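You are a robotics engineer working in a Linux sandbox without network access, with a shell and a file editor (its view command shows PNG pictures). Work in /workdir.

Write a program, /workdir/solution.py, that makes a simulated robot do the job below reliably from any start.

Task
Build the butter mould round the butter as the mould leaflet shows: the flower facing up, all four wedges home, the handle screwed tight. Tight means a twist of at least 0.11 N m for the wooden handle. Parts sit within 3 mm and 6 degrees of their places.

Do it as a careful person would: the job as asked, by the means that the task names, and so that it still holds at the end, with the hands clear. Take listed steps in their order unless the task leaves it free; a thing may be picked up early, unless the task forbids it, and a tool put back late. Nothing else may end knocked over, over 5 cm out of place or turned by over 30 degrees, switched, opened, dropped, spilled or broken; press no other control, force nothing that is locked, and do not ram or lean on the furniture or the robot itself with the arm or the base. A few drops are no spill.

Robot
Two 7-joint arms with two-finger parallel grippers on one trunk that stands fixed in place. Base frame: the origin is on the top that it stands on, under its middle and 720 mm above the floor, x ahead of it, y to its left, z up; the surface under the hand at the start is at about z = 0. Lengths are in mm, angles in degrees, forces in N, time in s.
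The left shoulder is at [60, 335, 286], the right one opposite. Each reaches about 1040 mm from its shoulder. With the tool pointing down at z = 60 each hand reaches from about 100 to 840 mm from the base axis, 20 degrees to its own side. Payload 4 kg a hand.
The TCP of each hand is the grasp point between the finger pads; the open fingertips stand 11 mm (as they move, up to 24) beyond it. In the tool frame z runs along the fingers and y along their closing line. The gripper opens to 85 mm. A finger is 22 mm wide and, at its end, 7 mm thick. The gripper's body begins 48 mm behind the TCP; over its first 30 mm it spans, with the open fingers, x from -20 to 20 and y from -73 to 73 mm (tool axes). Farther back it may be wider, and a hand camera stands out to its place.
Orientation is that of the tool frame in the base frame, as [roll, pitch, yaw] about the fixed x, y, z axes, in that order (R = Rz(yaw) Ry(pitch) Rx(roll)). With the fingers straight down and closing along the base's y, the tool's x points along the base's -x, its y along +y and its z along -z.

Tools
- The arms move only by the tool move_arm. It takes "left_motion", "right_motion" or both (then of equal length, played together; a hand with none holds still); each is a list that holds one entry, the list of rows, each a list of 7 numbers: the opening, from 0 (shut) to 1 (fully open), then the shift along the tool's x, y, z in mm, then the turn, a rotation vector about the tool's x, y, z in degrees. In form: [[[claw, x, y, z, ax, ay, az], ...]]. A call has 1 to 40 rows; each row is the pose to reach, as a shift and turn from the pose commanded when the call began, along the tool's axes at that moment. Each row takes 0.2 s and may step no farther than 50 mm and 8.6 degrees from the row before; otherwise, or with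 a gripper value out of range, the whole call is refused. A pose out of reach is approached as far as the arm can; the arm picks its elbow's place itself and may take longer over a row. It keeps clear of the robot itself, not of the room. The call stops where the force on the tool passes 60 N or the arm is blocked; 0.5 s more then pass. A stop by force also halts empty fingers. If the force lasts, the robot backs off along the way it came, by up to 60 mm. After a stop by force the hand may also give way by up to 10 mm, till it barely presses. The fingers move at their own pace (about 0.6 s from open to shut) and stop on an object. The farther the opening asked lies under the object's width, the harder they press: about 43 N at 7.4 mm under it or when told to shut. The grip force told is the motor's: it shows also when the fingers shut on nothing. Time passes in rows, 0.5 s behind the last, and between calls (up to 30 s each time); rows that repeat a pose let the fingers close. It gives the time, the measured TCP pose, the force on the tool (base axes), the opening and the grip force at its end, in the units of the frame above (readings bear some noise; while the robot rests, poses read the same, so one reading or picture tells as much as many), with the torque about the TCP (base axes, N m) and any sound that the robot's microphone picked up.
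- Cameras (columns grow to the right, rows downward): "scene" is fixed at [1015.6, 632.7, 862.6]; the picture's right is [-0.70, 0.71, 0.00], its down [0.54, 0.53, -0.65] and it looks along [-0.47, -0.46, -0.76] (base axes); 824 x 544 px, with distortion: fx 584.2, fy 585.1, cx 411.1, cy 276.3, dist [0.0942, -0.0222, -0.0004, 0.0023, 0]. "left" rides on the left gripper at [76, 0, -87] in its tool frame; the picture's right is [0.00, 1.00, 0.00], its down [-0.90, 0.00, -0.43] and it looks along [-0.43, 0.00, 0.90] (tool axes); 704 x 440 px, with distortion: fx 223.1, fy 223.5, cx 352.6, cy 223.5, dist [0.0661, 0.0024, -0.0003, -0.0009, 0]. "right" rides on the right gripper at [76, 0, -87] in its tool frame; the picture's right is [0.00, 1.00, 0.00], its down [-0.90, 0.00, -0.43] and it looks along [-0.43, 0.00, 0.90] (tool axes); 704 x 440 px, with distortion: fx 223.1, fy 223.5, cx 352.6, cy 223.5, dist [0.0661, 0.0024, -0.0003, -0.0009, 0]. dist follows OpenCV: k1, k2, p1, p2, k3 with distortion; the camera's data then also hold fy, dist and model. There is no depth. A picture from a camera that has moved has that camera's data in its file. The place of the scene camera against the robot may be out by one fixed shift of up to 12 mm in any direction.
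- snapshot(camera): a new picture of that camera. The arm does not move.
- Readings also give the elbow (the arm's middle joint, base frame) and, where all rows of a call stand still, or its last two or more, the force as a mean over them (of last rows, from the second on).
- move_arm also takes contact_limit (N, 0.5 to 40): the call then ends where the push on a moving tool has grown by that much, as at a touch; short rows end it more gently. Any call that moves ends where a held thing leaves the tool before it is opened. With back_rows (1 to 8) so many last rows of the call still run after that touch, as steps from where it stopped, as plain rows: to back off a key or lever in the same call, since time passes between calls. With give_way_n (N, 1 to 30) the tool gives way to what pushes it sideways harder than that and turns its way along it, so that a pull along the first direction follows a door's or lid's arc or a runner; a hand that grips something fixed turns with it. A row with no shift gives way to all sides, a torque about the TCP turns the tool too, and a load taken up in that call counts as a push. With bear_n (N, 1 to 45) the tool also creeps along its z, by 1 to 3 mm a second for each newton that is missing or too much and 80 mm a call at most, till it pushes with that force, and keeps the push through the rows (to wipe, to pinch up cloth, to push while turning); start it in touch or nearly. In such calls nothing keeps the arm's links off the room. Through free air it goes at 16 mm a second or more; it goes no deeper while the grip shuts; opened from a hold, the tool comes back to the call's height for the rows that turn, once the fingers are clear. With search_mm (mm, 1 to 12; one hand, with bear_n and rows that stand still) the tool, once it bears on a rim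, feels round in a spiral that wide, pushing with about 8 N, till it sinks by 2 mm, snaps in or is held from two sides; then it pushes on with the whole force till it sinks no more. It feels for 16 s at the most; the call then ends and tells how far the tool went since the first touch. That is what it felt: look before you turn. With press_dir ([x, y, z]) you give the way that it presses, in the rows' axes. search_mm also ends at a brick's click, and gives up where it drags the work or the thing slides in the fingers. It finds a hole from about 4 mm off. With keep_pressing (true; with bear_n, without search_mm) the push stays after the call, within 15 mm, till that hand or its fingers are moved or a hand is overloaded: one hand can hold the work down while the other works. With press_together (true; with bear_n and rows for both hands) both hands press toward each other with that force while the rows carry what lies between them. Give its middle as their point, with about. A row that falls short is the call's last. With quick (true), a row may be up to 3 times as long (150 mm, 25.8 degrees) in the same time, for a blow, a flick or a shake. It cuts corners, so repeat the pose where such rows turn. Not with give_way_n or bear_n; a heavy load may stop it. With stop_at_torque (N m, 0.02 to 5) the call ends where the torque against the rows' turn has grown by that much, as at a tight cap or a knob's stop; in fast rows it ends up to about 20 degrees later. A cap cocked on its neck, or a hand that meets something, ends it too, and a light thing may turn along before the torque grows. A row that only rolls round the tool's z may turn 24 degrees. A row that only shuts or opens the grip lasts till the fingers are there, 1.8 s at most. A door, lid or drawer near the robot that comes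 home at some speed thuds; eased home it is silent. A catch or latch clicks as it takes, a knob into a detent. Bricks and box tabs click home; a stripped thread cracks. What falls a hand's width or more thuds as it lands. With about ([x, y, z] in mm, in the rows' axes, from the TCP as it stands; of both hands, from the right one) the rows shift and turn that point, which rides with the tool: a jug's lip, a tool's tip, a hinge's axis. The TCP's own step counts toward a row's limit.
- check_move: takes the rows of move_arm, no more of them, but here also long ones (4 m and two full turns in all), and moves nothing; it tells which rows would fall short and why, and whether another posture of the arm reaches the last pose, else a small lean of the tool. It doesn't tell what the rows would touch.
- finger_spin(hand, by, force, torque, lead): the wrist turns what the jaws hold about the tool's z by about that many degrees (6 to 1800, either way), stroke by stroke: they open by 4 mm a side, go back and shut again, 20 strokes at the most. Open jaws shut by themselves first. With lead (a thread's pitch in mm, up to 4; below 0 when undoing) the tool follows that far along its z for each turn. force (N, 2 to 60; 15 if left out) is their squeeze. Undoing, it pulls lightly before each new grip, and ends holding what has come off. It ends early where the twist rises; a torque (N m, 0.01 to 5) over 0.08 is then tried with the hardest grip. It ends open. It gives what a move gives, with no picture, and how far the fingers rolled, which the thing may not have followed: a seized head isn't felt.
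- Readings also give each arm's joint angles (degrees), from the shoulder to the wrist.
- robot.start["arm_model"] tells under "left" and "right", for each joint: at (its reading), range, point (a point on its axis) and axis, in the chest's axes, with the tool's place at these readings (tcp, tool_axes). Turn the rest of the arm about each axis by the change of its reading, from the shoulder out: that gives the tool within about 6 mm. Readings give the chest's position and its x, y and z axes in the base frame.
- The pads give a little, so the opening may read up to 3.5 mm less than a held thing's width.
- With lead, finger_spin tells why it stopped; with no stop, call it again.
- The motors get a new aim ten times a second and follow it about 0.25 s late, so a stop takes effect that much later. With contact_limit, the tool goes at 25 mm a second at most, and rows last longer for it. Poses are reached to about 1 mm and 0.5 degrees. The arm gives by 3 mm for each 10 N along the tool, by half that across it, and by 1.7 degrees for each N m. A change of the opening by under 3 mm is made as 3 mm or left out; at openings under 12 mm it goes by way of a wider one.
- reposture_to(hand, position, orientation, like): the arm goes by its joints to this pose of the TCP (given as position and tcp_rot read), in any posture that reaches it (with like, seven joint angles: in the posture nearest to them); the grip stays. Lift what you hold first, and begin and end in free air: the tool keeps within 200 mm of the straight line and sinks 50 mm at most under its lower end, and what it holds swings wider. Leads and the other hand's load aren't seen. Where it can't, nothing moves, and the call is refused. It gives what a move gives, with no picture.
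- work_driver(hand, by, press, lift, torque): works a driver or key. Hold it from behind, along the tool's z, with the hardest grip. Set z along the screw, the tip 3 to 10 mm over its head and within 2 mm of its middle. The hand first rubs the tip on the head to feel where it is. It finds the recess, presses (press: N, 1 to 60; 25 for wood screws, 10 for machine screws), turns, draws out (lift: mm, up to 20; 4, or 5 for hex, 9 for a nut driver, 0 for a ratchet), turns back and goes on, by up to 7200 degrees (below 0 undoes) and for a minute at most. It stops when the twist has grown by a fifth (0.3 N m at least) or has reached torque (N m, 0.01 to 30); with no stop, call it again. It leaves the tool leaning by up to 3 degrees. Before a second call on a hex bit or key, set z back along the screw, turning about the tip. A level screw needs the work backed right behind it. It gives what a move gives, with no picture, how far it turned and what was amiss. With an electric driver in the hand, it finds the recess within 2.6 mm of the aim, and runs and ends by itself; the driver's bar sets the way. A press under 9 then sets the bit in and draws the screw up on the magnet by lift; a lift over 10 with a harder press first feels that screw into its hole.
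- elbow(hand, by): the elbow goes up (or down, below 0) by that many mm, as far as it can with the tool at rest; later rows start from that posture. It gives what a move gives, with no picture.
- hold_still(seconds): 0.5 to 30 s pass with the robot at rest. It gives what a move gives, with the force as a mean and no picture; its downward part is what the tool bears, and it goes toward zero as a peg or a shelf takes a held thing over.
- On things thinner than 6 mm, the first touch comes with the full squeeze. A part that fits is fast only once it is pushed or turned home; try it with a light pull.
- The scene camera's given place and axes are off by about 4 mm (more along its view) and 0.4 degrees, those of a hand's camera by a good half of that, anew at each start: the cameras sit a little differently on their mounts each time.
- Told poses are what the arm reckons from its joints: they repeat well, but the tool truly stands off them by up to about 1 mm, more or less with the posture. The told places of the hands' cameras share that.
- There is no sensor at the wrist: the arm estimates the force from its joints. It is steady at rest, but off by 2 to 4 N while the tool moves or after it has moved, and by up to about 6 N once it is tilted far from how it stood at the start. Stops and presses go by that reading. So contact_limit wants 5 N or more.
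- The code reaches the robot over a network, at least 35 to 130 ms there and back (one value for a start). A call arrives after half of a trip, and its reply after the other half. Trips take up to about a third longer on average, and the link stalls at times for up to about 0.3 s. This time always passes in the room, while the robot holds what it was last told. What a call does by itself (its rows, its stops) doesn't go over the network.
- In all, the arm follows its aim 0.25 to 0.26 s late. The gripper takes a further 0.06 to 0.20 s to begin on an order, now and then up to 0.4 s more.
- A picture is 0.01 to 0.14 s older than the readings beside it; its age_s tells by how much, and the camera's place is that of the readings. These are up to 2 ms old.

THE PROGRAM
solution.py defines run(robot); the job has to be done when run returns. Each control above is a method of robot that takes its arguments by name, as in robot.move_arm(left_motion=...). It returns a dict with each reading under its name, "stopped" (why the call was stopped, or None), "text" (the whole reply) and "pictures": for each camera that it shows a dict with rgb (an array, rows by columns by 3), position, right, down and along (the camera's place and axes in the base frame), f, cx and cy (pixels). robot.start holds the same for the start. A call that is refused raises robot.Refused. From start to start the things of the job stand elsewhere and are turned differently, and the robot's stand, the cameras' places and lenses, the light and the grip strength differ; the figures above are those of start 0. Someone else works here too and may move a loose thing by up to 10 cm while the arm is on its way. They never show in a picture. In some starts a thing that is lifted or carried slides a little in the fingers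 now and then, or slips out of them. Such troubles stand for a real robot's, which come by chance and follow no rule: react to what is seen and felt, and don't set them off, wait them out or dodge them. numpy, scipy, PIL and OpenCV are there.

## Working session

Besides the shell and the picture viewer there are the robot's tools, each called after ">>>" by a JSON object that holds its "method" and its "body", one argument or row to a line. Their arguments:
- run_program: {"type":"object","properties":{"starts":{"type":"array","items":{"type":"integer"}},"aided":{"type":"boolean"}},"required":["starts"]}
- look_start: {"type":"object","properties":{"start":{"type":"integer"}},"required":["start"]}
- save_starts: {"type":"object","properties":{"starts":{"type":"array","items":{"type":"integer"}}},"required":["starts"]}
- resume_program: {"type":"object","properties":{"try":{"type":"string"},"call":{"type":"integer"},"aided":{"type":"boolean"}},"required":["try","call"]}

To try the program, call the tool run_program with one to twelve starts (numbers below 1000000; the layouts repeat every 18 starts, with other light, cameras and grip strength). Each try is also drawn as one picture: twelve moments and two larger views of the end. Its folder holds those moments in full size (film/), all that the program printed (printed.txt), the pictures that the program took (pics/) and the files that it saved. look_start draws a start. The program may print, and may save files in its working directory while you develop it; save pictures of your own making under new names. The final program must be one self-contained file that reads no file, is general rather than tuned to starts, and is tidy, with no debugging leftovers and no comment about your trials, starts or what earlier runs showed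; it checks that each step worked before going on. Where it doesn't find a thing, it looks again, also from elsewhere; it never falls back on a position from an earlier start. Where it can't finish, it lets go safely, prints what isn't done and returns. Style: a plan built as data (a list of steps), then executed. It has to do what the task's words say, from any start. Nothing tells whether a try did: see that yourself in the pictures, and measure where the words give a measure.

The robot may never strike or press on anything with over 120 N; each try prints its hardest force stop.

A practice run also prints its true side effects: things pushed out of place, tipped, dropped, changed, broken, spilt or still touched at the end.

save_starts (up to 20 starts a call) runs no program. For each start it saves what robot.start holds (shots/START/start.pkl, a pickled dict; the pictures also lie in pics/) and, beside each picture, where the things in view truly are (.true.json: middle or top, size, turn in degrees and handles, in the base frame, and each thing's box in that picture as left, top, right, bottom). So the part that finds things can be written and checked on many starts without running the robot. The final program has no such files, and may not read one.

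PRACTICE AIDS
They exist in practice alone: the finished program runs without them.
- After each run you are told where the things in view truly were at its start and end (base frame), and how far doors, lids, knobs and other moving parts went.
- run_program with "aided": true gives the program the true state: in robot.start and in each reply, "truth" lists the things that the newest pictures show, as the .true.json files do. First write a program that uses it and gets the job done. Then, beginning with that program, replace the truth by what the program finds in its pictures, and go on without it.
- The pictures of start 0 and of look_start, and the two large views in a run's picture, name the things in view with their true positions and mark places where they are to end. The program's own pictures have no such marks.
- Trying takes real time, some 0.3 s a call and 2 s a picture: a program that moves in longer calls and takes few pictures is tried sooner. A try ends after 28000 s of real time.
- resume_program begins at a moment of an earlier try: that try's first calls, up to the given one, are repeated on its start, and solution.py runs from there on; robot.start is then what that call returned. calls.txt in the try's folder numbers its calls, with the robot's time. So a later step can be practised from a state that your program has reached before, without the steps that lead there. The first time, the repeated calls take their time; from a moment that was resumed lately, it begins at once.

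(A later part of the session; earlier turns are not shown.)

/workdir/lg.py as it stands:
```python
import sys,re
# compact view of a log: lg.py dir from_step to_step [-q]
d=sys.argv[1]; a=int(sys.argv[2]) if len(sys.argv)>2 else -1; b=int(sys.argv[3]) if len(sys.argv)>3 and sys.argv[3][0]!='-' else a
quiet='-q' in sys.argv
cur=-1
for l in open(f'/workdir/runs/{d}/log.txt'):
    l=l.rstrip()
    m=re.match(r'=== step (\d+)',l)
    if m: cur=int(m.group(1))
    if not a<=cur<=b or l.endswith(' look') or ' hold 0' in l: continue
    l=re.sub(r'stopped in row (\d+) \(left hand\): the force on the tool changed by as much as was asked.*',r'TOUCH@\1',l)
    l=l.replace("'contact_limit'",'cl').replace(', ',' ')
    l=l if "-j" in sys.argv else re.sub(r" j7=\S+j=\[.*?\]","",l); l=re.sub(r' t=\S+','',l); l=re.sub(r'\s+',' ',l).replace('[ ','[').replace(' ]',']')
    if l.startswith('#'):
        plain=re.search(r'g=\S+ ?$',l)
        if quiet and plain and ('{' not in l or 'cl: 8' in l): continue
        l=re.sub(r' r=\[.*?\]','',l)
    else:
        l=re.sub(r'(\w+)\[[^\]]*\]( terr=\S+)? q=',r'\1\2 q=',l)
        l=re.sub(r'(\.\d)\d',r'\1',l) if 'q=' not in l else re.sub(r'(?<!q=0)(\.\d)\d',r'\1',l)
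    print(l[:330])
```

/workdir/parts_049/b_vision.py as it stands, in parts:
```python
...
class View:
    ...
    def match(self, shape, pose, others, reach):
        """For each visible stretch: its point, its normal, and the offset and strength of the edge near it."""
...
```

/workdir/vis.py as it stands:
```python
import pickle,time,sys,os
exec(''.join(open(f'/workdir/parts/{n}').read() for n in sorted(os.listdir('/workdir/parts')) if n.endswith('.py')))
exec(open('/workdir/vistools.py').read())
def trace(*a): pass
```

>>> {"method": "run_program", "body": {
  "starts": [212,210,216,217,211,206],
  "aided": true
}}

```text
start 212: the program ran to its end; ended at 810 s after 412 calls; force stops 0; side effects: none; picture: runs/051_start212/film.png
truly, at the start (base frame, mm): mould end middle [474.0, -62.0, 46.0], turned 174.0 degrees; mould side middle [594.0, -74.0, 43.0], turned 84.0 degrees; mould end middle [415.0, -56.0, 46.0], turned 174.0 degrees; mould side middle [534.0, -68.0, 43.0], turned 84.0 degrees; locking wedge middle [615.0, 396.0, 47.0], turned 90.0 degrees; locking wedge middle [615.0, 442.0, 47.0], turned 90.0 degrees; locking wedge middle [615.0, 488.0, 47.0], turned 90.0 degrees; locking wedge middle [615.0, 534.0, 47.0], turned 90.0 degrees; flower plate middle [665.0, 243.0, 8.0], turned -85.0 degrees; cold butter block middle [518.0, 465.0, 29.0], turned 180.0 degrees; mould lid middle [518.0, 550.0, 32.0], turned 180.0 degrees; wooden handle middle [504.0, 659.0, 17.0], turned 95.0 degrees; mould leaflet middle [252.0, 237.0, 133.0], turned 89.0 degrees; mould wall board middle [509.0, -65.0, 5.0], turned 84.0 degrees; butter board middle [510.0, 465.0, 21.0], turned 90.0 degrees; mould base middle [500.0, 200.0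, 15.0], turned 90.0 degrees
truly, at the end (base frame, mm): mould end middle [500.0, 260.0, 60.0], turned -90.0 degrees; mould side middle [536.0, 199.0, 63.0], turned 90.0 degrees; mould end middle [499.0, 140.0, 60.0], turned -90.0 degrees; mould side middle [463.0, 200.0, 63.0], turned 90.0 degrees; locking wedge middle [551.0, 260.0, 80.0], turned 89.0 degrees; locking wedge middle [550.0, 140.0, 80.0], turned 90.0 degrees; locking wedge middle [449.0, 260.0, 80.0], turned 89.0 degrees; locking wedge middle [449.0, 140.0, 80.0], turned 89.0 degrees; mould lid middle [499.0, 199.0, 105.0], turned 89.0 degrees; wooden handle middle [499.0, 199.0, 140.0], turned -35.0 degrees; butter board middle [510.0, 465.0, 21.0], turned 90.0 degrees; mould leaflet middle [252.0, 237.0, 133.0], turned 89.0 degrees; mould base middle [500.0, 200.0, 15.0], turned 90.0 degrees
drops [2, 11]
Setback: the plate has slipped.
Setback: the handle has slipped.
The mould is built.
cpu 111 calls 412

start 210: the program ran to its end; ended at 1070 s after 517 calls; force stops 0; side effects: none; picture: runs/051_start210/film.png
truly, at the start (base frame, mm): mould end middle [487.0, -44.0, 46.0], turned 174.0 degrees; mould side middle [606.0, -56.0, 43.0], turned 84.0 degrees; mould end middle [427.0, -38.0, 46.0], turned 174.0 degrees; mould side middle [546.0, -50.0, 43.0], turned 84.0 degrees; locking wedge middle [615.0, 396.0, 47.0], turned 90.0 degrees; locking wedge middle [615.0, 442.0, 47.0], turned 90.0 degrees; locking wedge middle [615.0, 488.0, 47.0], turned 90.0 degrees; locking wedge middle [615.0, 534.0, 47.0], turned 90.0 degrees; flower plate middle [576.0, 683.0, 8.0], turned -121.0 degrees; cold butter block middle [518.0, 465.0, 29.0], turned 180.0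 degrees; mould lid middle [518.0, 550.0, 32.0], turned 180.0 degrees; wooden handle middle [328.0, 483.0, 17.0], turned 56.0 degrees; butter board middle [510.0, 465.0, 21.0], turned 90.0 degrees; mould leaflet middle [249.0, 239.0, 133.0], turned 94.0 degrees; mould base middle [500.0, 200.0, 15.0], turned 90.0 degrees; mould wall board middle [521.0, -48.0, 5.0], turned 84.0 degrees
truly, at the end (base frame, mm): mould end middle [501.0, 260.0, 60.0], turned -90.0 degrees; mould side middle [536.0, 199.0, 63.0], turned 90.0 degrees; mould end middle [500.0, 140.0, 60.0], turned -90.0 degrees; mould side middle [464.0, 201.0, 63.0], turned 90.0 degrees; locking wedge middle [551.0, 260.0, 80.0], turned 89.0 degrees; locking wedge middle [551.0, 139.0, 80.0], turned -90.0 degrees; locking wedge middle [450.0, 261.0, 80.0], turned 90.0 degrees; locking wedge middle [449.0, 140.0, 80.0], turned 90.0 degrees; mould lid middle [500.0, 200.0, 105.0], turned 89.0 degrees; wooden handle middle [500.0, 200.0, 140.0], turned 133.0 degrees; butter board middle [510.0, 465.0, 21.0], turned 90.0 degrees; mould leaflet middle [249.0, 238.0, 133.0], turned 94.0 degrees; mould base middle [500.0, 200.0, 15.0], turned 90.0 degrees
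drops [1, 11]
Setback: the end has slipped.
Setback: the wedge has slipped.
Setback: the wedge has slipped.
Setback: the handle has slipped.
The mould is built.
cpu 259 calls 517

start 216: the program ran to its end; ended at 960 s after 520 calls; force stops 0; side effects: none; picture: runs/051_start216/film.png
truly, at the start (base frame, mm): mould end middle [483.0, -60.0, 46.0], turned 164.0 degrees; mould side middle [598.0, -92.0, 43.0], turned 74.0 degrees; mould end middle [425.0, -43.0, 46.0], turned 164.0 degrees; mould side middle [541.0, -76.0, 43.0], turned 74.0 degrees; locking wedge middle [609.0, 394.0, 47.0], turned 92.0 degrees; locking wedge middle [607.0, 440.0, 47.0], turned 92.0 degrees; locking wedge middle [605.0, 486.0, 47.0], turned 92.0 degrees; locking wedge middle [604.0, 532.0, 47.0], turned 92.0 degrees; flower plate middle [365.0, 507.0, 16.0], turned -97.0 degrees; cold butter block middle [509.0, 459.0, 29.0], turned -178.0 degrees; mould lid middle [506.0, 544.0, 32.0], turned -178.0 degrees; wooden handle middle [619.0, 345.0, 27.0], turned 100.0 degrees; butter board middle [501.0, 459.0, 21.0], turned 92.0 degrees; mould wall board middle [517.0, -69.0, 5.0], turned 74.0 degrees; mould leaflet middle [246.0, 214.0, 133.0], turned 90.0 degrees; mould base middle [500.0, 200.0, 15.0], turned 90.0 degrees
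truly, at the end (base frame, mm): mould end middle [499.0, 140.0, 60.0], turned -90.0 degrees; mould side middle [537.0, 200.0, 63.0], turned 90.0 degrees; mould end middle [500.0, 260.0, 60.0], turned -91.0 degrees; mould side middle [464.0, 201.0, 63.0], turned 89.0 degrees; locking wedge middle [551.0, 259.0, 80.0], turned 89.0 degrees; locking wedge middle [550.0, 140.0, 80.0], turned 89.0 degrees; locking wedge middle [449.0, 260.0, 80.0], turned 89.0 degrees; locking wedge middle [448.0, 140.0, 80.0], turned 89.0 degrees; mould lid middle [500.0, 200.0, 105.0], turned 89.0 degrees; wooden handle middle [500.0, 200.0, 140.0], turned 19.0 degrees; butter board middle [501.0, 459.0, 21.0], turned 92.0 degrees; mould base middle [500.0, 200.0, 15.0], turned 90.0 degrees; mould leaflet middle [246.0, 214.0, 133.0], turned 90.0 degrees
drops [2, 5]
Setback: the plate has slipped.
Setback: the plate has slipped.
Setback: the butter is not where it was.
Setback: the side has slipped.
The mould is built.
cpu 147 calls 520

start 217: the program ran to its end; ended at 1366 s after 653 calls; force stops 0; side effects: none; picture: runs/051_start217/film.png
truly, at the start (base frame, mm): mould end middle [484.0, -59.0, 46.0], turned -175.0 degrees; mould side middle [604.0, -50.0, 43.0], turned 95.0 degrees; mould end middle [424.0, -64.0, 46.0], turned -175.0 degrees; mould side middle [544.0, -54.0, 43.0], turned 95.0 degrees; locking wedge middle [615.0, 396.0, 47.0], turned 90.0 degrees; locking wedge middle [615.0, 442.0, 47.0], turned 90.0 degrees; locking wedge middle [615.0, 488.0, 47.0], turned 90.0 degrees; locking wedge middle [615.0, 534.0, 47.0], turned 90.0 degrees; flower plate middle [650.0, 277.0, 8.0], turned 70.0 degrees; cold butter block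 middle [518.0, 465.0, 29.0], turned 180.0 degrees; mould lid middle [518.0, 550.0, 32.0], turned 180.0 degrees; wooden handle middle [473.0, 610.0, 17.0], turned -104.0 degrees; butter board middle [510.0, 465.0, 21.0], turned 90.0 degrees; mould leaflet middle [245.0, 237.0, 133.0], turned 92.0 degrees; mould wall board middle [519.0, -56.0, 5.0], turned 95.0 degrees; mould base middle [500.0, 200.0, 15.0], turned 90.0 degrees
truly, at the end (base frame, mm): mould end middle [501.0, 260.0, 60.0], turned -90.0 degrees; mould side middle [536.0, 200.0, 63.0], turned 90.0 degrees; mould end middle [500.0, 140.0, 60.0], turned -91.0 degrees; mould side middle [464.0, 202.0, 63.0], turned 90.0 degrees; locking wedge middle [551.0, 260.0, 80.0], turned 90.0 degrees; locking wedge middle [550.0, 139.0, 80.0], turned 89.0 degrees; locking wedge middle [450.0, 260.0, 80.0], turned 90.0 degrees; locking wedge middle [449.0, 141.0, 80.0], turned 89.0 degrees; mould lid middle [500.0, 201.0, 105.0], turned 89.0 degrees; wooden handle middle [500.0, 201.0, 140.0], turned 132.0 degrees; butter board middle [510.0, 465.0, 21.0], turned 90.0 degrees; mould leaflet middle [245.0, 237.0, 133.0], turned 92.0 degrees; mould base middle [500.0, 200.0, 15.0], turned 90.0 degrees
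drops [3, 11]
Setback: the right end does not go into its place.
Setback: the butter has slipped.
Setback: the near side does not sit in the fingers as it should.
Setback: the far side does not sit in the fingers as it should.
Setback: the wedge has slipped.
Setback: the handle is not where it was.
Setback: the handle has slipped.
Setback: the handle has slipped.
The mould is built.
cpu 355 calls 653

start 211: the program ran to its end; ended at 1874 s after 766 calls; force stops 0; side effects: none; picture: runs/051_start211/film.png
truly, at the start (base frame, mm): mould end middle [474.0, -59.0, 46.0], turned -180.0 degrees; mould side middle [594.0, -58.0, 43.0], turned 90.0 degrees; mould end middle [414.0, -60.0, 46.0], turned -180.0 degrees; mould side middle [534.0, -59.0, 43.0], turned 90.0 degrees; locking wedge middle [615.0, 396.0, 47.0], turned 90.0 degrees; locking wedge middle [615.0, 442.0, 47.0], turned 90.0 degrees; locking wedge middle [615.0, 488.0, 47.0], turned 90.0 degrees; locking wedge middle [615.0, 534.0, 47.0], turned 90.0 degrees; flower plate middle [518.0, 380.0, 18.0], turned 180.0 degrees; cold butter block middle [518.0, 465.0, 29.0], turned 180.0 degrees; mould lid middle [518.0, 550.0, 32.0], turned 180.0 degrees; wooden handle middle [349.0, 436.0, 17.0], turned 92.0 degrees; mould wall board middle [509.0, -59.0, 5.0], turned 90.0 degrees; mould leaflet middle [253.0, 215.0, 133.0], turned 87.0 degrees; butter board middle [510.0, 465.0, 21.0], turned 90.0 degrees; mould base middle [500.0, 200.0, 15.0], turned 90.0 degrees
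truly, at the end (base frame, mm): mould end middle [501.0, 259.0, 60.0], turned -91.0 degrees; mould side middle [536.0, 198.0, 63.0], turned -91.0 degrees; mould end middle [500.0, 139.0, 60.0], turned -91.0 degrees; mould side middle [464.0, 200.0, 63.0], turned 89.0 degrees; locking wedge middle [550.0, 139.0, 80.0], turned 89.0 degrees; locking wedge middle [552.0, 259.0, 80.0], turned 89.0 degrees; locking wedge middle [450.0, 260.0, 80.0], turned 89.0 degrees; locking wedge middle [449.0, 140.0, 80.0], turned 89.0 degrees; cold butter block middle [500.0, 200.0, 65.0], turned 91.0 degrees; mould lid middle [500.0, 199.0, 105.0], turned 89.0 degrees; wooden handle middle [500.0, 199.0, 140.0], turned -20.0 degrees; butter board middle [510.0, 465.0, 21.0], turned 90.0 degrees; mould base middle [500.0, 200.0, 15.0], turned 90.0 degrees; mould leaflet middle [253.0, 213.0, 133.0], turned 86.0 degrees
drops [2, 5]
Setback: the plate has slipped.
Setback: the side has slipped.
Setback: the side has slipped.
Setback: the side is not where it was.
Setback: the side is not where it was.
Setback: the side has not been found.
Setback: the wedge has slipped.
Setback: the wedge is not where it was.
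The mould is built.
cpu 940 calls 766

start 206: the program ran to its end; ended at 3596 s after 2151 calls; force stops 0; side effects: mould butter broken; picture: runs/051_start206/film.png
truly, at the start (base frame, mm): mould end middle [482.0, -50.0, 46.0], turned 164.0 degrees; mould side middle [597.0, -84.0, 43.0], turned 74.0 degrees; mould end middle [424.0, -33.0, 46.0], turned 164.0 degrees; mould side middle [539.0, -67.0, 43.0], turned 74.0 degrees; locking wedge middle [600.0, 383.0, 47.0], turned 91.0 degrees; locking wedge middle [600.0, 429.0, 47.0], turned 91.0 degrees; locking wedge middle [599.0, 475.0, 47.0], turned 91.0 degrees; locking wedge middle [599.0, 521.0, 47.0], turned 91.0 degrees; flower plate middle [659.0, 303.0, 8.0], turned 62.0 degrees; cold butter block middle [503.0, 451.0, 29.0], turned -179.0 degrees; mould lid middle [502.0, 536.0, 32.0], turned -179.0 degrees; wooden handle middle [673.0, 557.0, 17.0], turned -48.0 degrees; butter board middle [495.0, 451.0, 21.0], turned 91.0 degrees; mould base middle [500.0, 200.0, 15.0], turned 90.0 degrees; mould leaflet middle [246.0, 215.0, 133.0], turned 89.0 degrees; mould wall board middle [515.0, -60.0, 5.0], turned 74.0 degrees
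truly, at the end (base frame, mm): mould end middle [500.0, 140.0, 60.0], turned -90.0 degrees; mould side middle [597.0, -84.0, 43.0], turned 74.0 degrees; mould end middle [501.0, 260.0, 60.0], turned -90.0 degrees; mould side middle [539.0, -67.0, 43.0], turned 74.0 degrees; locking wedge middle [600.0, 383.0, 47.0], turned 91.0 degrees; locking wedge middle [600.0, 429.0, 47.0], turned 91.0 degrees; locking wedge middle [599.0, 475.0, 47.0], turned 91.0 degrees; locking wedge middle [599.0, 521.0, 47.0], turned 91.0 degrees; flower plate middle [500.0, 200.0, 38.0], turned -90.0 degrees; cold butter block middle [442.0, 446.0, 29.0], turned -170.0 degrees; mould lid middle [502.0, 536.0, 32.0], turned -179.0 degrees; wooden handle middle [673.0, 557.0, 17.0], turned -48.0 degrees; butter board middle [494.0, 451.0, 21.0], turned 91.0 degrees; mould base middle [500.0, 200.0, 15.0], turned 90.0 degrees; mould leaflet middle [246.0, 215.0, 133.0], turned 89.0 degrees
drops [3, 9]
Setback: the butter has slipped.
Setback: the butter has slipped.
Setback: the fingers missed the butter.
Setback: the fingers missed the butter.
Setback: the fingers missed the butter.
Setback: the fingers missed the butter.
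Setback: the fingers missed the butter.
Setback: the fingers missed the butter.
Setback: the butter is not where it was.
Setback: the fingers missed the butter.
Setback: the butter is not where it was.
Setback: the fingers missed the butter.
Setback: the fingers missed the butter.
Setback: the fingers missed the butter.
Setback: the butter is not where it was.
Setback: the fingers missed the butter.
Setback: the fingers missed the butter.
Setback: the butter is not where it was.
Setback: the fingers missed the butter.
Setback: the fingers missed the butter.
Setback: the butter has not been found.
Setback: the butter has not been found.
Setback: the butter has not been found.
Setback: the butter has not been found.
Not done: butter, near side, far side, far left wedge, far right wedge, near left wedge, near right wedge, lid, handle.
cpu 2229 calls 2151
```

```bash
cd /workdir; python3 ev.py 051_start206 | cut -c1-2500; python3 ev.py 051_start217 051_start211 | cut -c1-900
```

```text
##### 051_start206

[0 left end @0] g 
[1 right end @47] g 
[2 flower plate @65] g 
[3 butter @83] g !butter has slipped@106 <butter 504 454 9 1 0 0 e1.3 q.79> @124 g !butter has slipped@141 <butter 484 433 10 0 0 12 e7.6 q.56> @163 g !fingers missed butter@255 ?butter e7.6 q.55 ?butter e6.0 q.48 LOST  ['butter'] ?butter e5.9 q.40 ?butter e192.6 q.12 LOST  ['butter'] @295 ?butter e5.8 q.46 <butter 482 439 9 0 0 12 e7.4 q.57> g !fingers missed butter@417 <butter 481 445 9 0 0 12 e7.1 q.57> @436 DRAG ?butter e7.5 q.54 ?butter e6.2 q.42 LOST  ['butter'] <butter 468 432 9 0 0 12 e6.9 q.59> g !fingers missed butter@560 <butter 467 435 9 0 0 13 e7.5 q.57> @579 g !fingers missed butter@671 ?butter e7.4 q.55 ?butter e6.2 q.47 LOST  ['butter'] <butter 465 441 9 0 0 13 e7.2 q.59> @703 DRAG <butter 448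 436 9 0 0 13 e7.2 q.57> g !fingers missed butter@814 ?butter e8.0 q.55 <butter 446 442 9 0 0 14 e7.6 q.56> @833 g !fingers missed butter@925 <butter 444 449 9 0 0 14 e7.2 q.58> @943 DRAG LOST  ['butter'] ?butter e25.3 q.46 LOST  ['butter'] !butter is not where it was@963 LOST  ['butter'] LOST  ['butter'] @975 LOST  ['butter'] <butter 453 441 10 0 0 13 e6.8 q.57> g !fingers missed butter@1106 ?butter e7.8 q.53 ?butter e5.8 q.50 LOST  ['butter'] ?butter e6.4 q.41 ?butter e200.6 q.20 LOST  ['butter'] @1145 LOST  ['butter'] <butter 455 434 10 0 0 13 e6.0 q.54> g !butter is not where it was@1166 ?butter e7.8 q.54 <butter 452 447 10 0 0 13 e7.4 q.55> @1185 g !fingers missed butter@1277 <butter 450 451 10 0 0 13 e7.4 q.57> @1296 DRAG <butter 443 449 9 0 0 13 e7.4 q.58> g !fingers missed butter@1407 ?butter e7.9 q.55 <butter 443 452 10 0 0 14 e7.2 q.56> @1426 g !fingers missed butter@1518 <butter 441 458 9 0 0 14 e7.5 q.59> @1536 DRAG LOST  ['butter'] LOST  ['butter'] !butter is not where it was@1549 LOST  ['butter'] ?butter e13.5 q.38 LOST  ['butter'] @1568 LOST  ['butter'] <butter 445 443 10 0 0 12 e6.9 q.56> g !fingers missed butter@1699 ?butter e7.9 q.55 <butter 444 449 10 0 0 13 e7.8 q.55> @1717 g !fingers missed butter@1809 ?butter e7.1 q.54 ?butter e6.4 q.47 LOST  ['butter'] <butter 442 456 9 0 0 13 e6.8 q.58> @1842 DRAG ?butter e7.8 q.54 ?butter e5.8 q.47 LOST  ['butter'] ?butter e6.5 q.47 LOST  ['butter'] !butter is not where it was@1875 <butter 442 443 9 0 0 10 e7.3 q.59> @1894 g !fingers missed butter@1986 <butter 441 447 9 0 0 10 e7.2 q.60> @2004 g !fingers missed butter@2096 LOST  ['butter'] LOST  ['butter'] @2108 !butter has not been found@2109 LOST  ['butter'] LOST  ['butter'] @2122 !butter has not been found@2123 LOST  ['butter'] LOST  ['butte
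##### 051_start217

[0 left end @0] g 
[1 right end @47] g !right end does not go into its place@80 @95 g 
[2 flower plate @113] g 
[3 butter @131] g !butter has slipped@148 <butter 507 327 23 -10 -10 -42 e1.1 q.76> @166 g 
[4 near side @196] g !near side does not sit in fingers as it should@207 <side 484 -65 11 0 0 -43 e1.1 q.70> @228 g 
[5 far side @257] g !far side does not sit in fingers as it should@268 <side 555 -30 10 0 0 -37 e0.8 q.70> @289 g 
[6 far left wedge @318] g !wedge has slipped@329 LOST  ['wedge'] <wedge 616 398 11 0 0 1 e1.4 q.62> @348 g 
[7 far right wedge @368] g 
[8 near left wedge @388] g 
[9 near right wedge @412] g 
[10 lid @436] g 
[11 handle @454] g g g !handle is not where it was@485 <handle 482 557 24 0 85 -64 e0.8 q.57> @504 g g !handle has slipped@537 LOST  ['handle'] <handle 488 307 13 0 66 107 e1.1 q.67> @556 g g !handle has slipped@585 <handle 458 459 9 0 0 0 e1.0 q.62> @604 g 
##### 051_start211

[0 left end @0] g 
[1 right end @47] g 
[2 flower plate @67] g !plate has slipped@78 <plate 519 376 10 0 0 -3 e1.2 q.79> @96 g 
[3 butter @114] g 
[4 near side @144] g !side has slipped@154 <side 537 -78 11 0 0 -89 e1.7 q.70> @173 g 
[5 far side @203] g !side has slipped@214 ?side e69.7 q.17 LOST  ['side'] ?side e189.1 q.11 ?side e192.3 q.10 LOST  ['side'] @247 <side 717 224 8 90 0 -90 e1.9 q.63> g g !side is not where it was@310 <side 430 482 18 73 0 122 e1.4 q.68> @328 g g !side is not where it was@347 ?side e1.1 q.48 ?side e17.2 q.35 LOST  ['side'] ?side e0.9 q.51 ?side e17.9 q.35 LOST  ['side'] @388 ?side e1.6 q.49 LOST  ['side'] ?side e1.5 q.49 LOST  ['side'] !side has not been found@434 ?side e1.3 q.54 <side 419 472 18 90 0 129 e0.6 q.54> @453 g g g 
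[6 far left wedge @528] g !wedge has slipped@539 LOST  ['wedge'] ?wedge e30.5 q.35 <wedge 633 474 46 90 0 0 e18.7 q.60> @557 g 
[7 far right wedge @577] g !wedge is not where it was@583 <wedge 616 395 12 0 0 -3 e1.3 q.68> @603 g 
[8 near left wedge @621] g 
[9 near right wedge @639] g 
[10 lid @657] g 
[11 handle @675] g g g g 
```

```bash
cd /workdir; python3 lg.py 051_start206 3 3 | sed -n 1,75p | cut -c1-200; cat sf.py
```

```text
=== step 3 butter (resume at call 83) cpu 51
 grip: butter[503.0 451.8 8.7 0.0 0.0 0.8] terr=1.5 1.4 [503.1 451.8 37.2 -179.9 0.0 0.8] 74 [500.6 200.3 45.9 -0.0 0.0 -89.8] [500.6 200.3 74.4 179.9 0.0 -89.8]
#84 move 15 p=[448.7 416.6 111.9] F=[0.1 -1.0 -0.9] w=74.0 g=0.0
#86 move 4 p=[503.0 451.5 87.6] F=[0.6 -0.6 -1.3] w=74.0 g=0.0
 inspect: butter terr=1.5 q=0.70 l=56 n=169 [502.4 451.7 8.4 0.0 0.0 0.7] fit#26
#88 move 2 p=[502.6 451.2 87.2] F=[0.8 0.2 -2.1] w=74.0 g=0.1
#89 move 13 {cl: 8} p=[502.3 451.7 36.7] F=[0.9 -0.4 0.3] w=74.0 g=0.1
#90 move 1 p=[502.3 451.7 36.7] F=[0.8 -0.5 0.3] w=52.0 g=0.1
#91 move 1 p=[502.3 451.7 36.6] F=[0.8 -0.5 0.3] w=57.2 g=0.0
#92 move 1 p=[502.3 451.7 36.6] F=[0.8 -0.4 0.4] w=53.2 g=0.1
#93 move 1 p=[502.1 451.5 37.3] F=[0.6 -0.6 -0.8] w=50.8 g=1.7
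#94 move 1 p=[502.1 451.5 37.3] F=[0.6 -0.5 -0.8] w=50.8 g=2.0
#95 move 1 p=[502.1 451.5 37.3] F=[0.6 -0.7 -0.8] w=50.8 g=1.5
#96 move 1 p=[502.1 451.5 37.3] F=[0.6 -0.6 -0.8] w=50.8 g=1.6
 soft: 50.8 1.7
#97 move 1 p=[502.2 451.5 37.3] F=[0.8 -0.5 -0.5] w=57.6 g=0.1
#98 move 1 p=[502.1 451.5 37.2] F=[0.8 -0.6 -0.4] w=52.8 g=0.0
#99 move 1 p=[502.1 451.5 37.3] F=[0.8 -0.5 -0.3] w=50.8 g=2.3
#100 move 1 p=[502.1 451.5 37.3] F=[0.8 -0.5 -0.4] w=50.8 g=2.3
#101 move 1 p=[502.1 451.5 37.3] F=[0.9 -0.6 -0.3] w=50.8 g=2.0
#102 move 1 p=[502.1 451.5 37.3] F=[0.8 -0.6 -0.4] w=50.8 g=2.0
 soft: 50.8 2.1
#103 move 4 p=[502.2 452.2 50.9] F=[-0.3 0.4 -3.5] w=50.4 g=2.2
#104 move 5 p=[502.1 451.5 121.0] F=[-0.7 -1.1 -1.6] w=64.4 g=0.0
#105 move 1 p=[502.3 451.5 121.2] F=[-0.7 -1.1 -1.6] w=0.0 g=23.5
#106 move 1 p=[502.3 451.5 121.2] F=[-0.7 -1.1 -1.6] w=0.0 g=23.8
 SETBACK the butter has slipped (resume at call 106) cpu 52
#107 move 2 p=[502.3 451.5 121.2] F=[-0.7 -1.1 -1.6] w=0.0 g=23.0
#108 move 1 p=[502.3 451.5 121.2] F=[-0.7 -1.1 -1.7] w=8.0 g=0.1
#109 move 5 p=[502.2 451.3 160.8] F=[0.2 -0.1 -1.8] w=8.0 g=0.1
#110 move 14 p=[540.7 532.1 170.0] F=[-0.8 -1.5 0.9] w=84.8 g=0.1
#112 move 15 p=[490.8 531.5 170.3] F=[0.1 -0.5 -0.6] w=84.8 g=0.0
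#114 move 6 p=[550.9 431.2 169.7] F=[0.4 1.1 -1.0] w=84.8 g=0.1
#116 move 15 p=[490.7 421.6 170.4] F=[1.0 0.2 -0.9] w=84.8 g=0.1
#118 move 5 p=[522.9 478.3 102.2] F=[-0.1 -0.2 -0.5] w=84.8 g=0.0
#120 move 14 p=[479.6 454.1 102.4] F=[0.4 0.2 -0.5] w=84.8 g=0.1
#122 move 15 p=[522.9 428.7 102.0] F=[0.2 -0.3 -0.3] w=84.8 g=0.1
 suspect: butter terr=1.2 q=0.76 l=71 n=239 [505.1 453.9 10.8 -0.0 -0.0 0.0] fit#27
 found: butter terr=1.3 q=0.79 l=82 n=239 [504.2 453.9 8.8 1.3 0.4 -0.1]
 hunted#117 13s lost: []
 review: lid terr=1.5 q=0.72 l=75 n=498 [501.7 537.3 10.3 -0.0 0. 0.5]
 review: wedge terr=1.9 q=0.72 l=54 n=92 [599.0 522.0 11.4 -0.0 0.0 0.7]
 review: wedge terr=1.1 q=0.77 l=64 n=90 [600.6 384.4 12.7 0.0 -0.0 0.4]
 review: wedge terr=2.0 q=0.69 l=35 n=141 [599.8 476.0 11.3 0.0 -0.0 -0.3]
 review: wedge terr=1.6 q=0.70 l=56 n=155 [600.1 429.5 12.3 -0.0 -0.0 4.2]
 review: rack terr=2.3 q=0.59 l=71 n=424 [495.3 453.3 -0. -0. -0. 0.7]
 review: butter terr=1.3 q=0.80 l=88 n=324 [504.7 453.7 9.4 0.0 -0.0 -0.0]
#124 move 1 p=[522.9 428.8 102.2] F=[0.3 -0.4 -0.4] w=84.8 g=0.0
=== step 3 butter (resume at call 124) cpu 67
 grip: butter[504.7 453.7 9.4 0.0 -0.0 -0.0] terr=1.2 1.4 [504.7 453.7 37.9 -179.9 -0.0 -0.0] 74 [500.6 200.3 45.9 -0.0 0.0 -89.8] [500.6 200.3 74.4 179.9 0.0 -89.8]
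#125 move 15 p=[449.5 418.5 112.9] F=[0.2 0.1 -0.6] w=74.0 g=0.2
#127 move 4 p=[504.8 454.3 87.5] F=[0.2 -0.6 -0.4] w=74.0 g=0.1
 inspect: butter terr=1.2 q=0.70 l=61 n=169 [503.8 453.7 8.8 0.0 -0.0 0.1] fit#28
#129 move 2 p=[504.0 453.4 87.9] F=[0.5 -0.4 -0.5] w=74.0 g=0.1
#130 move 13 {cl: 8} p=[503.8 453.9 36.7] F=[0.1 -0.3 0.1] w=74.0 g=0.0
#131 move 1 p=[503.9 453.9 36.8] F=[0.1 -0.3 0.1] w=52.8 g=0.1
#132 move 1 p=[503.8 453.8 36.8] F=[0.0 -0.3 0.2] w=56.8 g=0.1
#133 move 1 p=[503.8 453.9 36.7] F=[0.1 -0.3 0.2] w=52.8 g=0.1
#134 move 1 p=[503.9 453.8 36.8] F=[0.0 -0.5 0.6] w=50.8 g=2.2
#135 move 1 p=[503.9 453.8 36.8] F=[0.1 -0.4 0.5] w=50.8 g=1.9
#136 move 1 p=[503.9 453.8 36.8] F=[0.0 -0.6 0.5] w=50.8 g=2.3
#137 move 1 p=[503.9 453.8 36.8] F=[0.1 -0.6 0.4] w=50.8 g=1.6
 soft: 50.8 1.9
#138 move 4 p=[503.7 454.0 50.9] F=[0.0 0.6 -2.8] w=50.8 g=1.6
#139 move 14 p=[503.7 454.0 121.4] F=[-0.4 -0.3 -4.2] w=50.8 g=1.9 stopped in row 5 (left hand): the held thing left the tool; the commanded pose is now the measured one
#140 move 1 p=[503.5 454.0 121.2] F=[-0.2 0.0 -1.9] w=39.6 g=23.4
#141 move 1 p=[503.8 454.1 120.9] F=[0.0 -0.3 -1.4] w=35.2 g=25.0
 SETBACK the butter has slipped (resume at call 141) cpu 68
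#142 move 2 p=[503.9 454.1 121.1] F=[-0.1 -0.3 -1.5] w=35.2 g=23.1
#143 move 4 p=[485.0 425.0 138.2] F=[-1.3 -0.4 -2.9] w=35.2 g=22.8
 held: butter terr=4.3 q=0.32 l=32 n=42 [476.9 422.6 116.1 0.1 5.0 11.2] [-7.0 0.6 -5.8 0.2 -5.2 0.5] fit#29
#145 move 30 {cl: 6} p=[485.1 425.4 43.3] F=[0.8 0.7 -1.9] w=35.2 g=23.3 TOUCH@23
#146 move 1 p=[485.2 425.4 43.5] F=[0.6 0.7 -0.4] w=50.0 g=0.2
#147 move 5 p=[484.8 425.5 82.7] F=[0.3 0.0 -0.8] w=49.6 g=0.1
#148 move 13 p=[489.2 466.8 170.2] F=[-0.7 -0.5 -2.3] w=85.2 g=0.1
# sf.py dir [-c3] [-f] [-sWxH] items: N = fit overlay, vN = plain view
from vis import *
d=sys.argv[1]; cols=3; full=False; size=(460,300); ims=[]
for a in sys.argv[2:]:
    if a.startswith('-c'): cols=int(a[2:])
    elif a=='-f': full=True
    elif a.startswith('-s'): size=tuple(map(int,a[2:].split('x')))
    elif '_start' in a: d=a
    elif a[0]=='v': ims.append(overlay(getview(d,int(a[1:])),[],size=size,full=True))
    else:
        f=getfit(d,int(a)); ims+=[overlay(v,[(f['shape'],f['pose'])],f['solids'],size,full) for v in f['V']]
sheet(ims,'v/h.png',cols)
```

```bash
cd /workdir; python3 lg.py 051_start217 4 4 | sed -n 1,16p | cut -c1-260;python3 lg.py 051_start217 5 5 | sed -n 1,16p | cut -c1-260; python3 lg.py 051_start217 1 1 | sed -n 1,50p | cut -c1-220
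```

```text
=== step 4 near side (resume at call 196) cpu 74
 grip: side[544.5 -53.6 11.1 0.0 0.0 -85.5] terr=0.9 1.4 [544.4 -53.6 70.6 -179.9 0.0 -85.5] 42 [464.5 200.3 29.8 -0.0 0.0 -90.0] [464.6 200.2 89.3 179.9 0.0 -90.0]
#197 move 9 p=[505.4 -1.9 146.1] F=[0.1 1.7 -1.4] w=42.5 g=0.1
#199 move 4 p=[544.5 -53.8 120.6] F=[0.6 -0.3 0.1] w=42.5 g=0.0
 inspect: side terr=0.9 q=0.70 l=74 n=275 [544.6 -54.0 10.4 -0.1 0.0 -85.5] fit#57
#201 move 2 p=[544.6 -53.6 119.7] F=[0.2 0.6 0.4] w=42.5 g=0.1
#202 move 12 {cl: 8} p=[545.1 -54.2 69.8] F=[0.0 -1.6 0.6] w=42.5 g=0.0
#203 move 1 p=[545.1 -54.3 70.1] F=[-0.1 -1.6 0.2] w=16.0 g=39.8
#204 move 4 p=[544.7 -54.0 84.1] F=[0.1 0.2 -0.7] w=16.0 g=40.0
#205 move 25 p=[412.7 200.3 108.1] F=[0.3 -1.6 -1.1] w=16.0 g=39.5
 held: side terr=1.0 q=0.32 l=32 n=55 [413.1 200.9 48.6 -0.1 0.4 -89.5] [0.0 -0.6 -0.1 -0.1 0.0 -0.3] fit#58
#207 move 1 p=[412.8 200.3 108.3] F=[0.2 -1.6 -1.1] w=16.0 g=40.3
 SETBACK the near side does not sit in the fingers as it should (resume at call 207) cpu 75
#208 move 2 p=[412.8 200.3 108.3] F=[0.3 -1.5 -0.9] w=16.0 g=40.0
#209 move 18 p=[484.5 -65.5 169.4] F=[-1.3 0.2 -2.8] w=16.0 g=39.3
 held: side terr=0.6 q=0.72 l=72 n=55 [486.1 -65.9 108.1 -0.3 -1.2 -43.5] [0.7 -1.0 1.6 -0.3 1.1 0.0] fit#59
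=== step 5 far side (resume at call 257) cpu 95
 grip: side[604.6 -48.9 9.8 0.2 0.0 -85.4] terr=1.3 1.4 [604.4 -49.0 69.3 -179.7 0.0 -85.4] 42 [537.1 200.4 29.5 -0.1 0.0 -89.7] [537.2 200.3 89.0 179.8 0.0 -89.7]
#258 move 10 p=[564.5 2.6 144.1] F=[0.6 0.3 -0.9] w=42.1 g=0.0
#260 move 4 p=[603.5 -49.8 119.1] F=[-1.7 -0.5 1.8] w=42.1 g=0.0
 inspect: side terr=1.3 q=0.65 l=69 n=274 [604.6 -49.2 10.0 -0.0 0.0 -85.5] fit#75
#262 move 2 p=[604.5 -49.6 119.8] F=[-2.7 -0.7 1.1] w=42.1 g=0.1
#263 move 13 {cl: 8} p=[604.9 -49.4 69.3] F=[-1.2 0.4 0.2] w=42.1 g=0.1
#264 move 1 p=[604.9 -49.5 69.5] F=[-1.2 0.3 -0.2] w=16.0 g=39.7
#265 move 4 p=[604.2 -49.1 83.5] F=[-2.5 1.2 -1.3] w=16.0 g=39.9
#266 move 21 p=[588.8 200.1 107.2] F=[-0.1 1.9 -0.3] w=16.0 g=39.7
 held: side terr=0.5 q=0.37 l=37 n=54 [589.3 200.5 47.9 -0.2 0.1 -89.0] [-0.1 -0.7 -0.2 -0.1 0.0 -0.4] fit#76
#268 move 1 p=[589.0 200.2 107.5] F=[-0.3 1.8 -0.3] w=16.0 g=39.7
 SETBACK the far side does not sit in the fingers as it should (resume at call 268) cpu 96
#269 move 2 p=[589.0 200.2 107.5] F=[-0.1 1.7 -0.3] w=16.0 g=39.5
#270 move 17 p=[555.4 -30.0 169.8] F=[0.3 1.2 -2.0] w=16.0 g=39.8
 held: side terr=3.8 q=0.50 l=50 n=50 [555.3 -29.3 109.4 0.0 -0.0 -36.4] [-0.4 -0.4 0.8 -0.0 -0.1 -0.3] fit#77
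=== step 1 right end (resume at call 47) cpu 49
 grip: end[424.5 -62.9 9.8 -0.1 -0.0 -85.5] terr=1.4 1.4 [424.6 -62.9 73.2 179.9 -0.0 -85.5] 42 [500.3 140.7 24.3 -0.0 0.0 -0.1] [500.3 140.7 87.7 179.9 0.0 -0.1]
#48 move 14 p=[385.4 -11.0 150.2] F=[-0.4 0.6 -2.1] w=42.1 g=0.1
#50 move 4 p=[424.7 -63.0 125.3] F=[0.1 0.3 -1.6] w=42.1 g=0.0
 inspect: end terr=1.4 q=0.67 l=60 n=261 [425.1 -63.6 9.8 -0.1 -0.0 -85.6] fit#8
#52 move 2 p=[425.0 -63.8 125.3] F=[0.3 -1.2 -3.0] w=42.1 g=0.0
#53 move 13 {cl: 8} p=[425.2 -63.4 72.8] F=[0.5 -0.4 0.6] w=42.1 g=0.0
#54 move 1 p=[425.2 -63.5 72.8] F=[0.4 -0.4 0.9] w=16.0 g=40.2
#55 move 4 p=[425.3 -64.0 87.7] F=[0.7 0.8 0.1] w=16.0 g=39.7
#56 move 18 p=[500.6 141.1 122.0] F=[-0.3 0.8 -1.4] w=16.0 g=39.8
 held: end terr=6.5 q=0.72 l=72 n=74 [500.0 141.8 55.9 -0.0 1.3 -0.3] [0.5 -0.6 3.0 -0.2 -1.3 -0.0] fit#9
 base: base terr=0.9 q=0.74 l=74 n=264 [500.6 200.6 -0.0 -0.0 0.0 -0.1] fit#10
#58 move 7 {cl: 8} p=[499.8 139.7 100.2] F=[-0.7 1.1 -2.8] w=16.0 g=39.8
 held: end terr=2.8 q=0.70 l=70 n=74 [500.6 140.7 34.3 -0.1 0.1 0.1] [-0.0 -0.3 -0.2 -0.0 -0. -0.0] fit#11
 base: base terr=0.9 q=0.70 l=70 n=251 [500.4 201.0 -0.0 -0.0 0.0 -0.1] fit#12
#60 move 15 {cl: 6} p=[498.9 139.8 93.5] F=[-1.3 0.6 0.2] w=16.0 g=39.9 TOUCH@12
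 down: [-0.3 0.1 3.7 0.2 -0.1 -0.2]
#61 move 5 p=[500.4 140.1 103.8] F=[-4.1 -1.9 -0.7] w=16.0 g=40.2
#62 move 3 p=[500.0 140.3 123.5] F=[-1.3 0.5 -0.2] w=16.0 g=40.1
 held: end terr=3.4 q=0.72 l=72 n=74 [500.4 141.2 57.7 -0.1 0.3 0.0] [-0.1 0.0 -0.0 0.0 -0.0 0.1] fit#13
 base: base terr=1.2 q=0.74 l=74 n=265 [500.4 200.8 -0.0 -0.0 0.0 -0.0] fit#14
#64 move 7 {cl: 8} p=[499.9 140.5 99.8] F=[-2.3 1.5 -0.8] w=16.0 g=39.7
 held: end terr=3.0 q=0.69 l=69 n=73 [500.5 141.1 33.9 -0.1 0.3 0.0] [0.1 0.2 0.0 0.0 0.0 -0.] fit#15
 base: base terr=1.0 q=0.70 l=70 n=249 [500.6 200.9 -0.1 -0.0 0.0 -0.1] fit#16
#66 move 15 {cl: 6} p=[500.0 140.5 93.1] F=[-1.8 0.5 -2.8] w=16.0 g=39.7 TOUCH@15
 down: [-0.9 0.0 3.3 0.0 0.4 0.0]
#67 move 5 p=[500.1 140.3 104.5] F=[-2.6 -0.8 -2.2] w=16.0 g=39.6
#68 move 3 p=[499.1 139.9 123.4] F=[-2.6 1.2 -2.0] w=16.0 g=39.8
 held: end terr=3.1 q=0.73 l=73 n=73 [500.3 140.6 57.4 -0.1 -0.2 -0.] [-0.0 -0.1 0.1 -0.0 -0.0 -0.0] fit#17
 base: base terr=1.2 q=0.72 l=72 n=268 [500.7 200.8 -0.2 -0.0 0.0 -0.1] fit#18
#70 move 7 {cl: 8} p=[499.7 139.4 99.1] F=[-1.3 -0.8 -3.1] w=16.0 g=39.5
 held: end terr=2.7 q=0.70 l=70 n=73 [501.0 140.2 33.4 -0.1 -0.1 -0.] [0.1 -0.0 -0.3 -0.0 -0.0 -0.] fit#19
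 base: base terr=1.2 q=0.69 l=69 n=252 [500.8 200.7 -0.0 -0. 0.0 -0.1] fit#20
#72 move 15 {cl: 6} p=[498.6 139.0 93.4] F=[-2.1 0.1 -0.2] w=16.0 g=39.4 TOUCH@9
 down: [-0.5 -0.0 3.8 0.2 0.0 0.1]
#73 move 5 p=[499.5 139.8 103.7] F=[-2.1 0.6 -1.9] w=16.0 g=39.5
#74 move 3 p=[499.9 140.1 124.1] F=[-1.8 -0.6 -3.9] w=16.0 g=39.2
 held: end terr=3.1 q=0.71 l=71 n=73 [500.7 141. 58.1 -0.1 0.1 -0.2] [-0.1 -0.0 0.2 0.0 -0.0 -0.0] fit#21
 base: base terr=1.1 q=0.74 l=74 n=265 [500.6 200.8 -0.2 -0.0 0.0 -0.0] fit#22
#76 move 7 {cl: 8} p=[500.0 139.7 99.3] F=[-1.0 1.5 -0.5] w=16.0 g=39.5
 held: end terr=2.9 q=0.71 l=71 n=73 [500.8 140.3 33.6 -0.1 0.1 -0.2] [-0.0 0.2 -0.3 0.0 -0.0 0.0] fit#23
 base: base terr=1.1 q=0.69 l=69 n=247 [500.5 200.8 -0. -0. 0.0 -0.0] fit#24
#78 move 15 {cl: 6} p=[500.7 139.9 97.8] F=[-2.5 2.3 0.1] w=16.0 g=39.8 TOUCH@6
 down: [-0.9 -0.0 8.1 -0.1 0.2 -0.1]
#79 move 4 p=[501.8 140.1 103.9] F=[-1.4 2.0 -1.9] w=16.0 g=40.2
#80 move 1 p=[501.7 140.1 103.7] F=[-1.5 2.0 -1.8] w=16.0 g=39.8
 SETBACK the right end does not go into its place (resume at call 80) cpu 51
#81 move 2 p=[501.7 140.1 103.8] F=[-1.6 2.2 -1.9] w=16.0 g=38.9
#82 move 33 p=[588.7 668.7 167.1] F=[-0.5 -2.0 -0.7] w=16.0 g=40.1
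 held: end terr=3.2 q=0.66 l=66 n=85 [590.3 670.4 98.6 -0.2 -1.6 32.4] [-0.2 -0.0 2.8 -0.1 1.5 0.0] fit#25
```

```bash
cd /workdir; python3 lg.py 051_start217 1 1 | tail -17 | cut -c1-220; python3 lg.py 051_start217 0 0 | tail -17 | cut -c1-220 | grep -E "held|down|base:|cl: 6"; python3 sf.py 051_start217 -c2 -s600x380 -f 9 11 58 76
```

```text
#101 move 13 {cl: 8} p=[590.4 669.8 62.9] F=[-1.6 1.2 -0.4] w=41.7 g=0.1
#102 move 1 p=[590.6 670.3 62.9] F=[-1.0 0.7 0.7] w=16.0 g=39.8
#103 move 4 p=[590.4 669.8 77.6] F=[0.6 -0.4 -1.6] w=16.0 g=40.4
#104 move 37 p=[500.2 140.4 118.4] F=[-3.8 -1.4 -0.1] w=16.0 g=40.0
 held: end terr=3.0 q=0.76 l=76 n=75 [500.3 141.3 54.7 0.1 0.1 -0.0] [0.5 -0.7 0.6 -0.1 -0.1 -0.0] fit#27
 base: base terr=0.6 q=0.72 l=72 n=267 [500.7 200.9 0.0 -0. 0.0 -0.0] fit#28
#106 move 7 {cl: 8} p=[500.5 140.6 96.4] F=[-1.0 -0.5 -2.4] w=16.0 g=40.0
 held: end terr=2.5 q=0.73 l=73 n=75 [500.6 141.5 32.6 0.1 0.3 -0.1] [0.0 0.0 0.1 -0.0 -0.1 0.0] fit#29
 base: base terr=1.1 q=0.71 l=71 n=250 [500.7 200.7 0.0 0. 0.0 -0.1] fit#30
#108 move 13 {cl: 6} p=[500.2 140.2 90.1] F=[0.2 -0.7 0.4] w=16.0 g=39.7 TOUCH@11
 down: [-0.2 0.3 2.2 0.1 0.2 -0.0]
#109 move 1 p=[500.2 140.2 90.0] F=[0.2 -0.6 -0.1] w=30.0 g=0.1
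#110 move 5 p=[500.2 140.0 129.9] F=[-1.6 -1.1 -3.0] w=30.0 g=0.3
#111 move 5 p=[455.2 105.8 134.8] F=[0.1 -0.5 -1.9] w=30.0 g=0.1
 base: base terr=1.0 q=0.66 l=66 n=261 [500.7 200.6 -0.3 0. 0.0 -0.0] fit#31
 confirm: end terr=1.8 q=0.72 l=72 n=136 [500.0 140.7 24.4 -0.3 0.1 -0.2] [-0.6 0.1 0.7 -0.3 0.0 -0.2] fit#32
#113 move 1 p=[455.4 105.8 134.8] F=[0.2 -0.5 -1.8] w=30.0 g=0.0
 held: end terr=2.6 q=0.72 l=72 n=79 [502.5 261.8 57.5 0.0 -0.0 -0.5] [1.2 -0.5 0.4 -0.0 -0.1 0.] fit#2
 base: base terr=0.8 q=0.76 l=76 n=178 [500.3 200.5 0.4 -0. 0.0 -0.0] fit#3
 held: end terr=3.1 q=0.68 l=68 n=79 [500.7 260.7 34.3 -0.0 0.2 -0.1] [-0.0 -0.5 0.0 -0.0 -0.2 0.0] fit#4
 base: base terr=0.8 q=0.75 l=75 n=170 [500.5 201.0 0.4 -0.0 0.0 -0.0] fit#5
#42 move 13 {cl: 6} p=[499.5 259.8 90.6] F=[-1.1 -0.4 -0.3] w=16.0 g=39.9 TOUCH@12
 down: [0.1 -0.0 2.2 -0.0 0.2 -0.0]
 base: base terr=1.2 q=0.74 l=74 n=174 [500.5 200.7 0.2 -0.0 0.0 -0.1] fit#6
```

View /workdir/v/h.png

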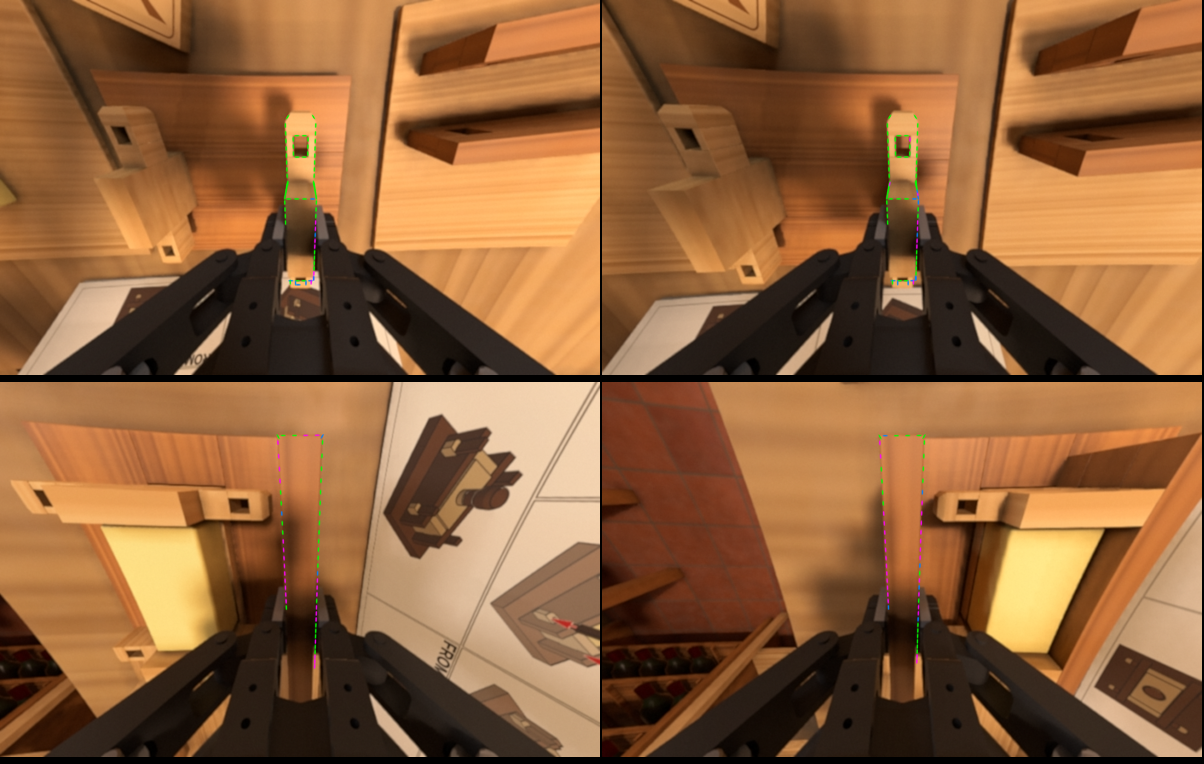

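```bash
cd /workdir; cat > t43.py <<'E'
import glob,re,collections,numpy as np
D=collections.defaultdict(list); Q=collections.defaultdict(list)
for f in sorted(glob.glob('runs/0[345]*/log.txt')):
    kind=None
    for l in open(f):
        m=re.match(r'  held: (\w+)\[.*?( terr=(\S+))? q=([\d.]+)',l)
        if m: kind=m[1]; Q[kind].append(float(m[4]))
        m=re.match(r'  down: \[(.*?)\]',l)
        if m: D[kind].append(float(m[1].split()[2]))
for k,v in D.items():
    v=np.array(v); print(k,len(v),'median',np.median(v),'pcts',np.percentile(v,[1,10,90]).round(1),'top',np.sort(v)[np.sort(v)>2.6].round(1).tolist()[-45:] if k!='handle' else np.sort(v)[-8:])
for k,v in Q.items(): print(k,len(v),np.median(v),np.sort(v)[:14])
E
python3 t43.py
```

```text
end 85 median 0.75 pcts [0.  0.4 1.7] top [3.4, 3.7, 3.8, 8.2, 10.2]
plate 36 median 0.555 pcts [0.2 0.3 0.9] top [3.2, 7.3, 14.0]
butter 35 median -1.01 pcts [-1.8 -1.5 -0.7] top []
wedge 151 median -0.53 pcts [-1.6 -1.1  1.3] top [18.4, 18.9, 19.6, 19.8, 19.8, 20.0, 20.0, 20.2, 20.2, 20.3, 20.3, 20.5, 20.5, 21.0, 31.6]
lid 36 median 0.01 pcts [-0.7 -0.4  3.7] top [7.0, 10.7, 11.1, 11.8]
handle 33 median 5.59 pcts [4.7 5.1 5.9] top [5.74 5.77 5.85 5.87 5.91 5.99 6.03 6.05]
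end 185 0.81 [0.26 0.26 0.27 0.3  0.32 0.4  0.43 0.45 0.47 0.53 0.54 0.55 0.6  0.61]
plate 84 0.76 [0.3  0.34 0.63 0.68 0.69 0.69 0.7  0.71 0.71 0.71 0.72 0.72 0.73 0.73]
butter 74 0.68 [0.18 0.32 0.4  0.43 0.51 0.55 0.59 0.59 0.59 0.6  0.6  0.61 0.61 0.62]
side 175 0.71 [0.06 0.1  0.19 0.23 0.23 0.28 0.31 0.32 0.32 0.37 0.37 0.39 0.41 0.43]
wedge 349 0.72 [0.46 0.47 0.49 0.5  0.52 0.54 0.54 0.57 0.57 0.59 0.59 0.59 0.59 0.6 ]
lid 73 0.72 [0.43 0.48 0.48 0.57 0.58 0.62 0.63 0.64 0.64 0.65 0.65 0.66 0.66 0.66]
handle 132 0.74 [0.4  0.43 0.52 0.59 0.6  0.61 0.62 0.62 0.63 0.63 0.63 0.63 0.63 0.64]
```

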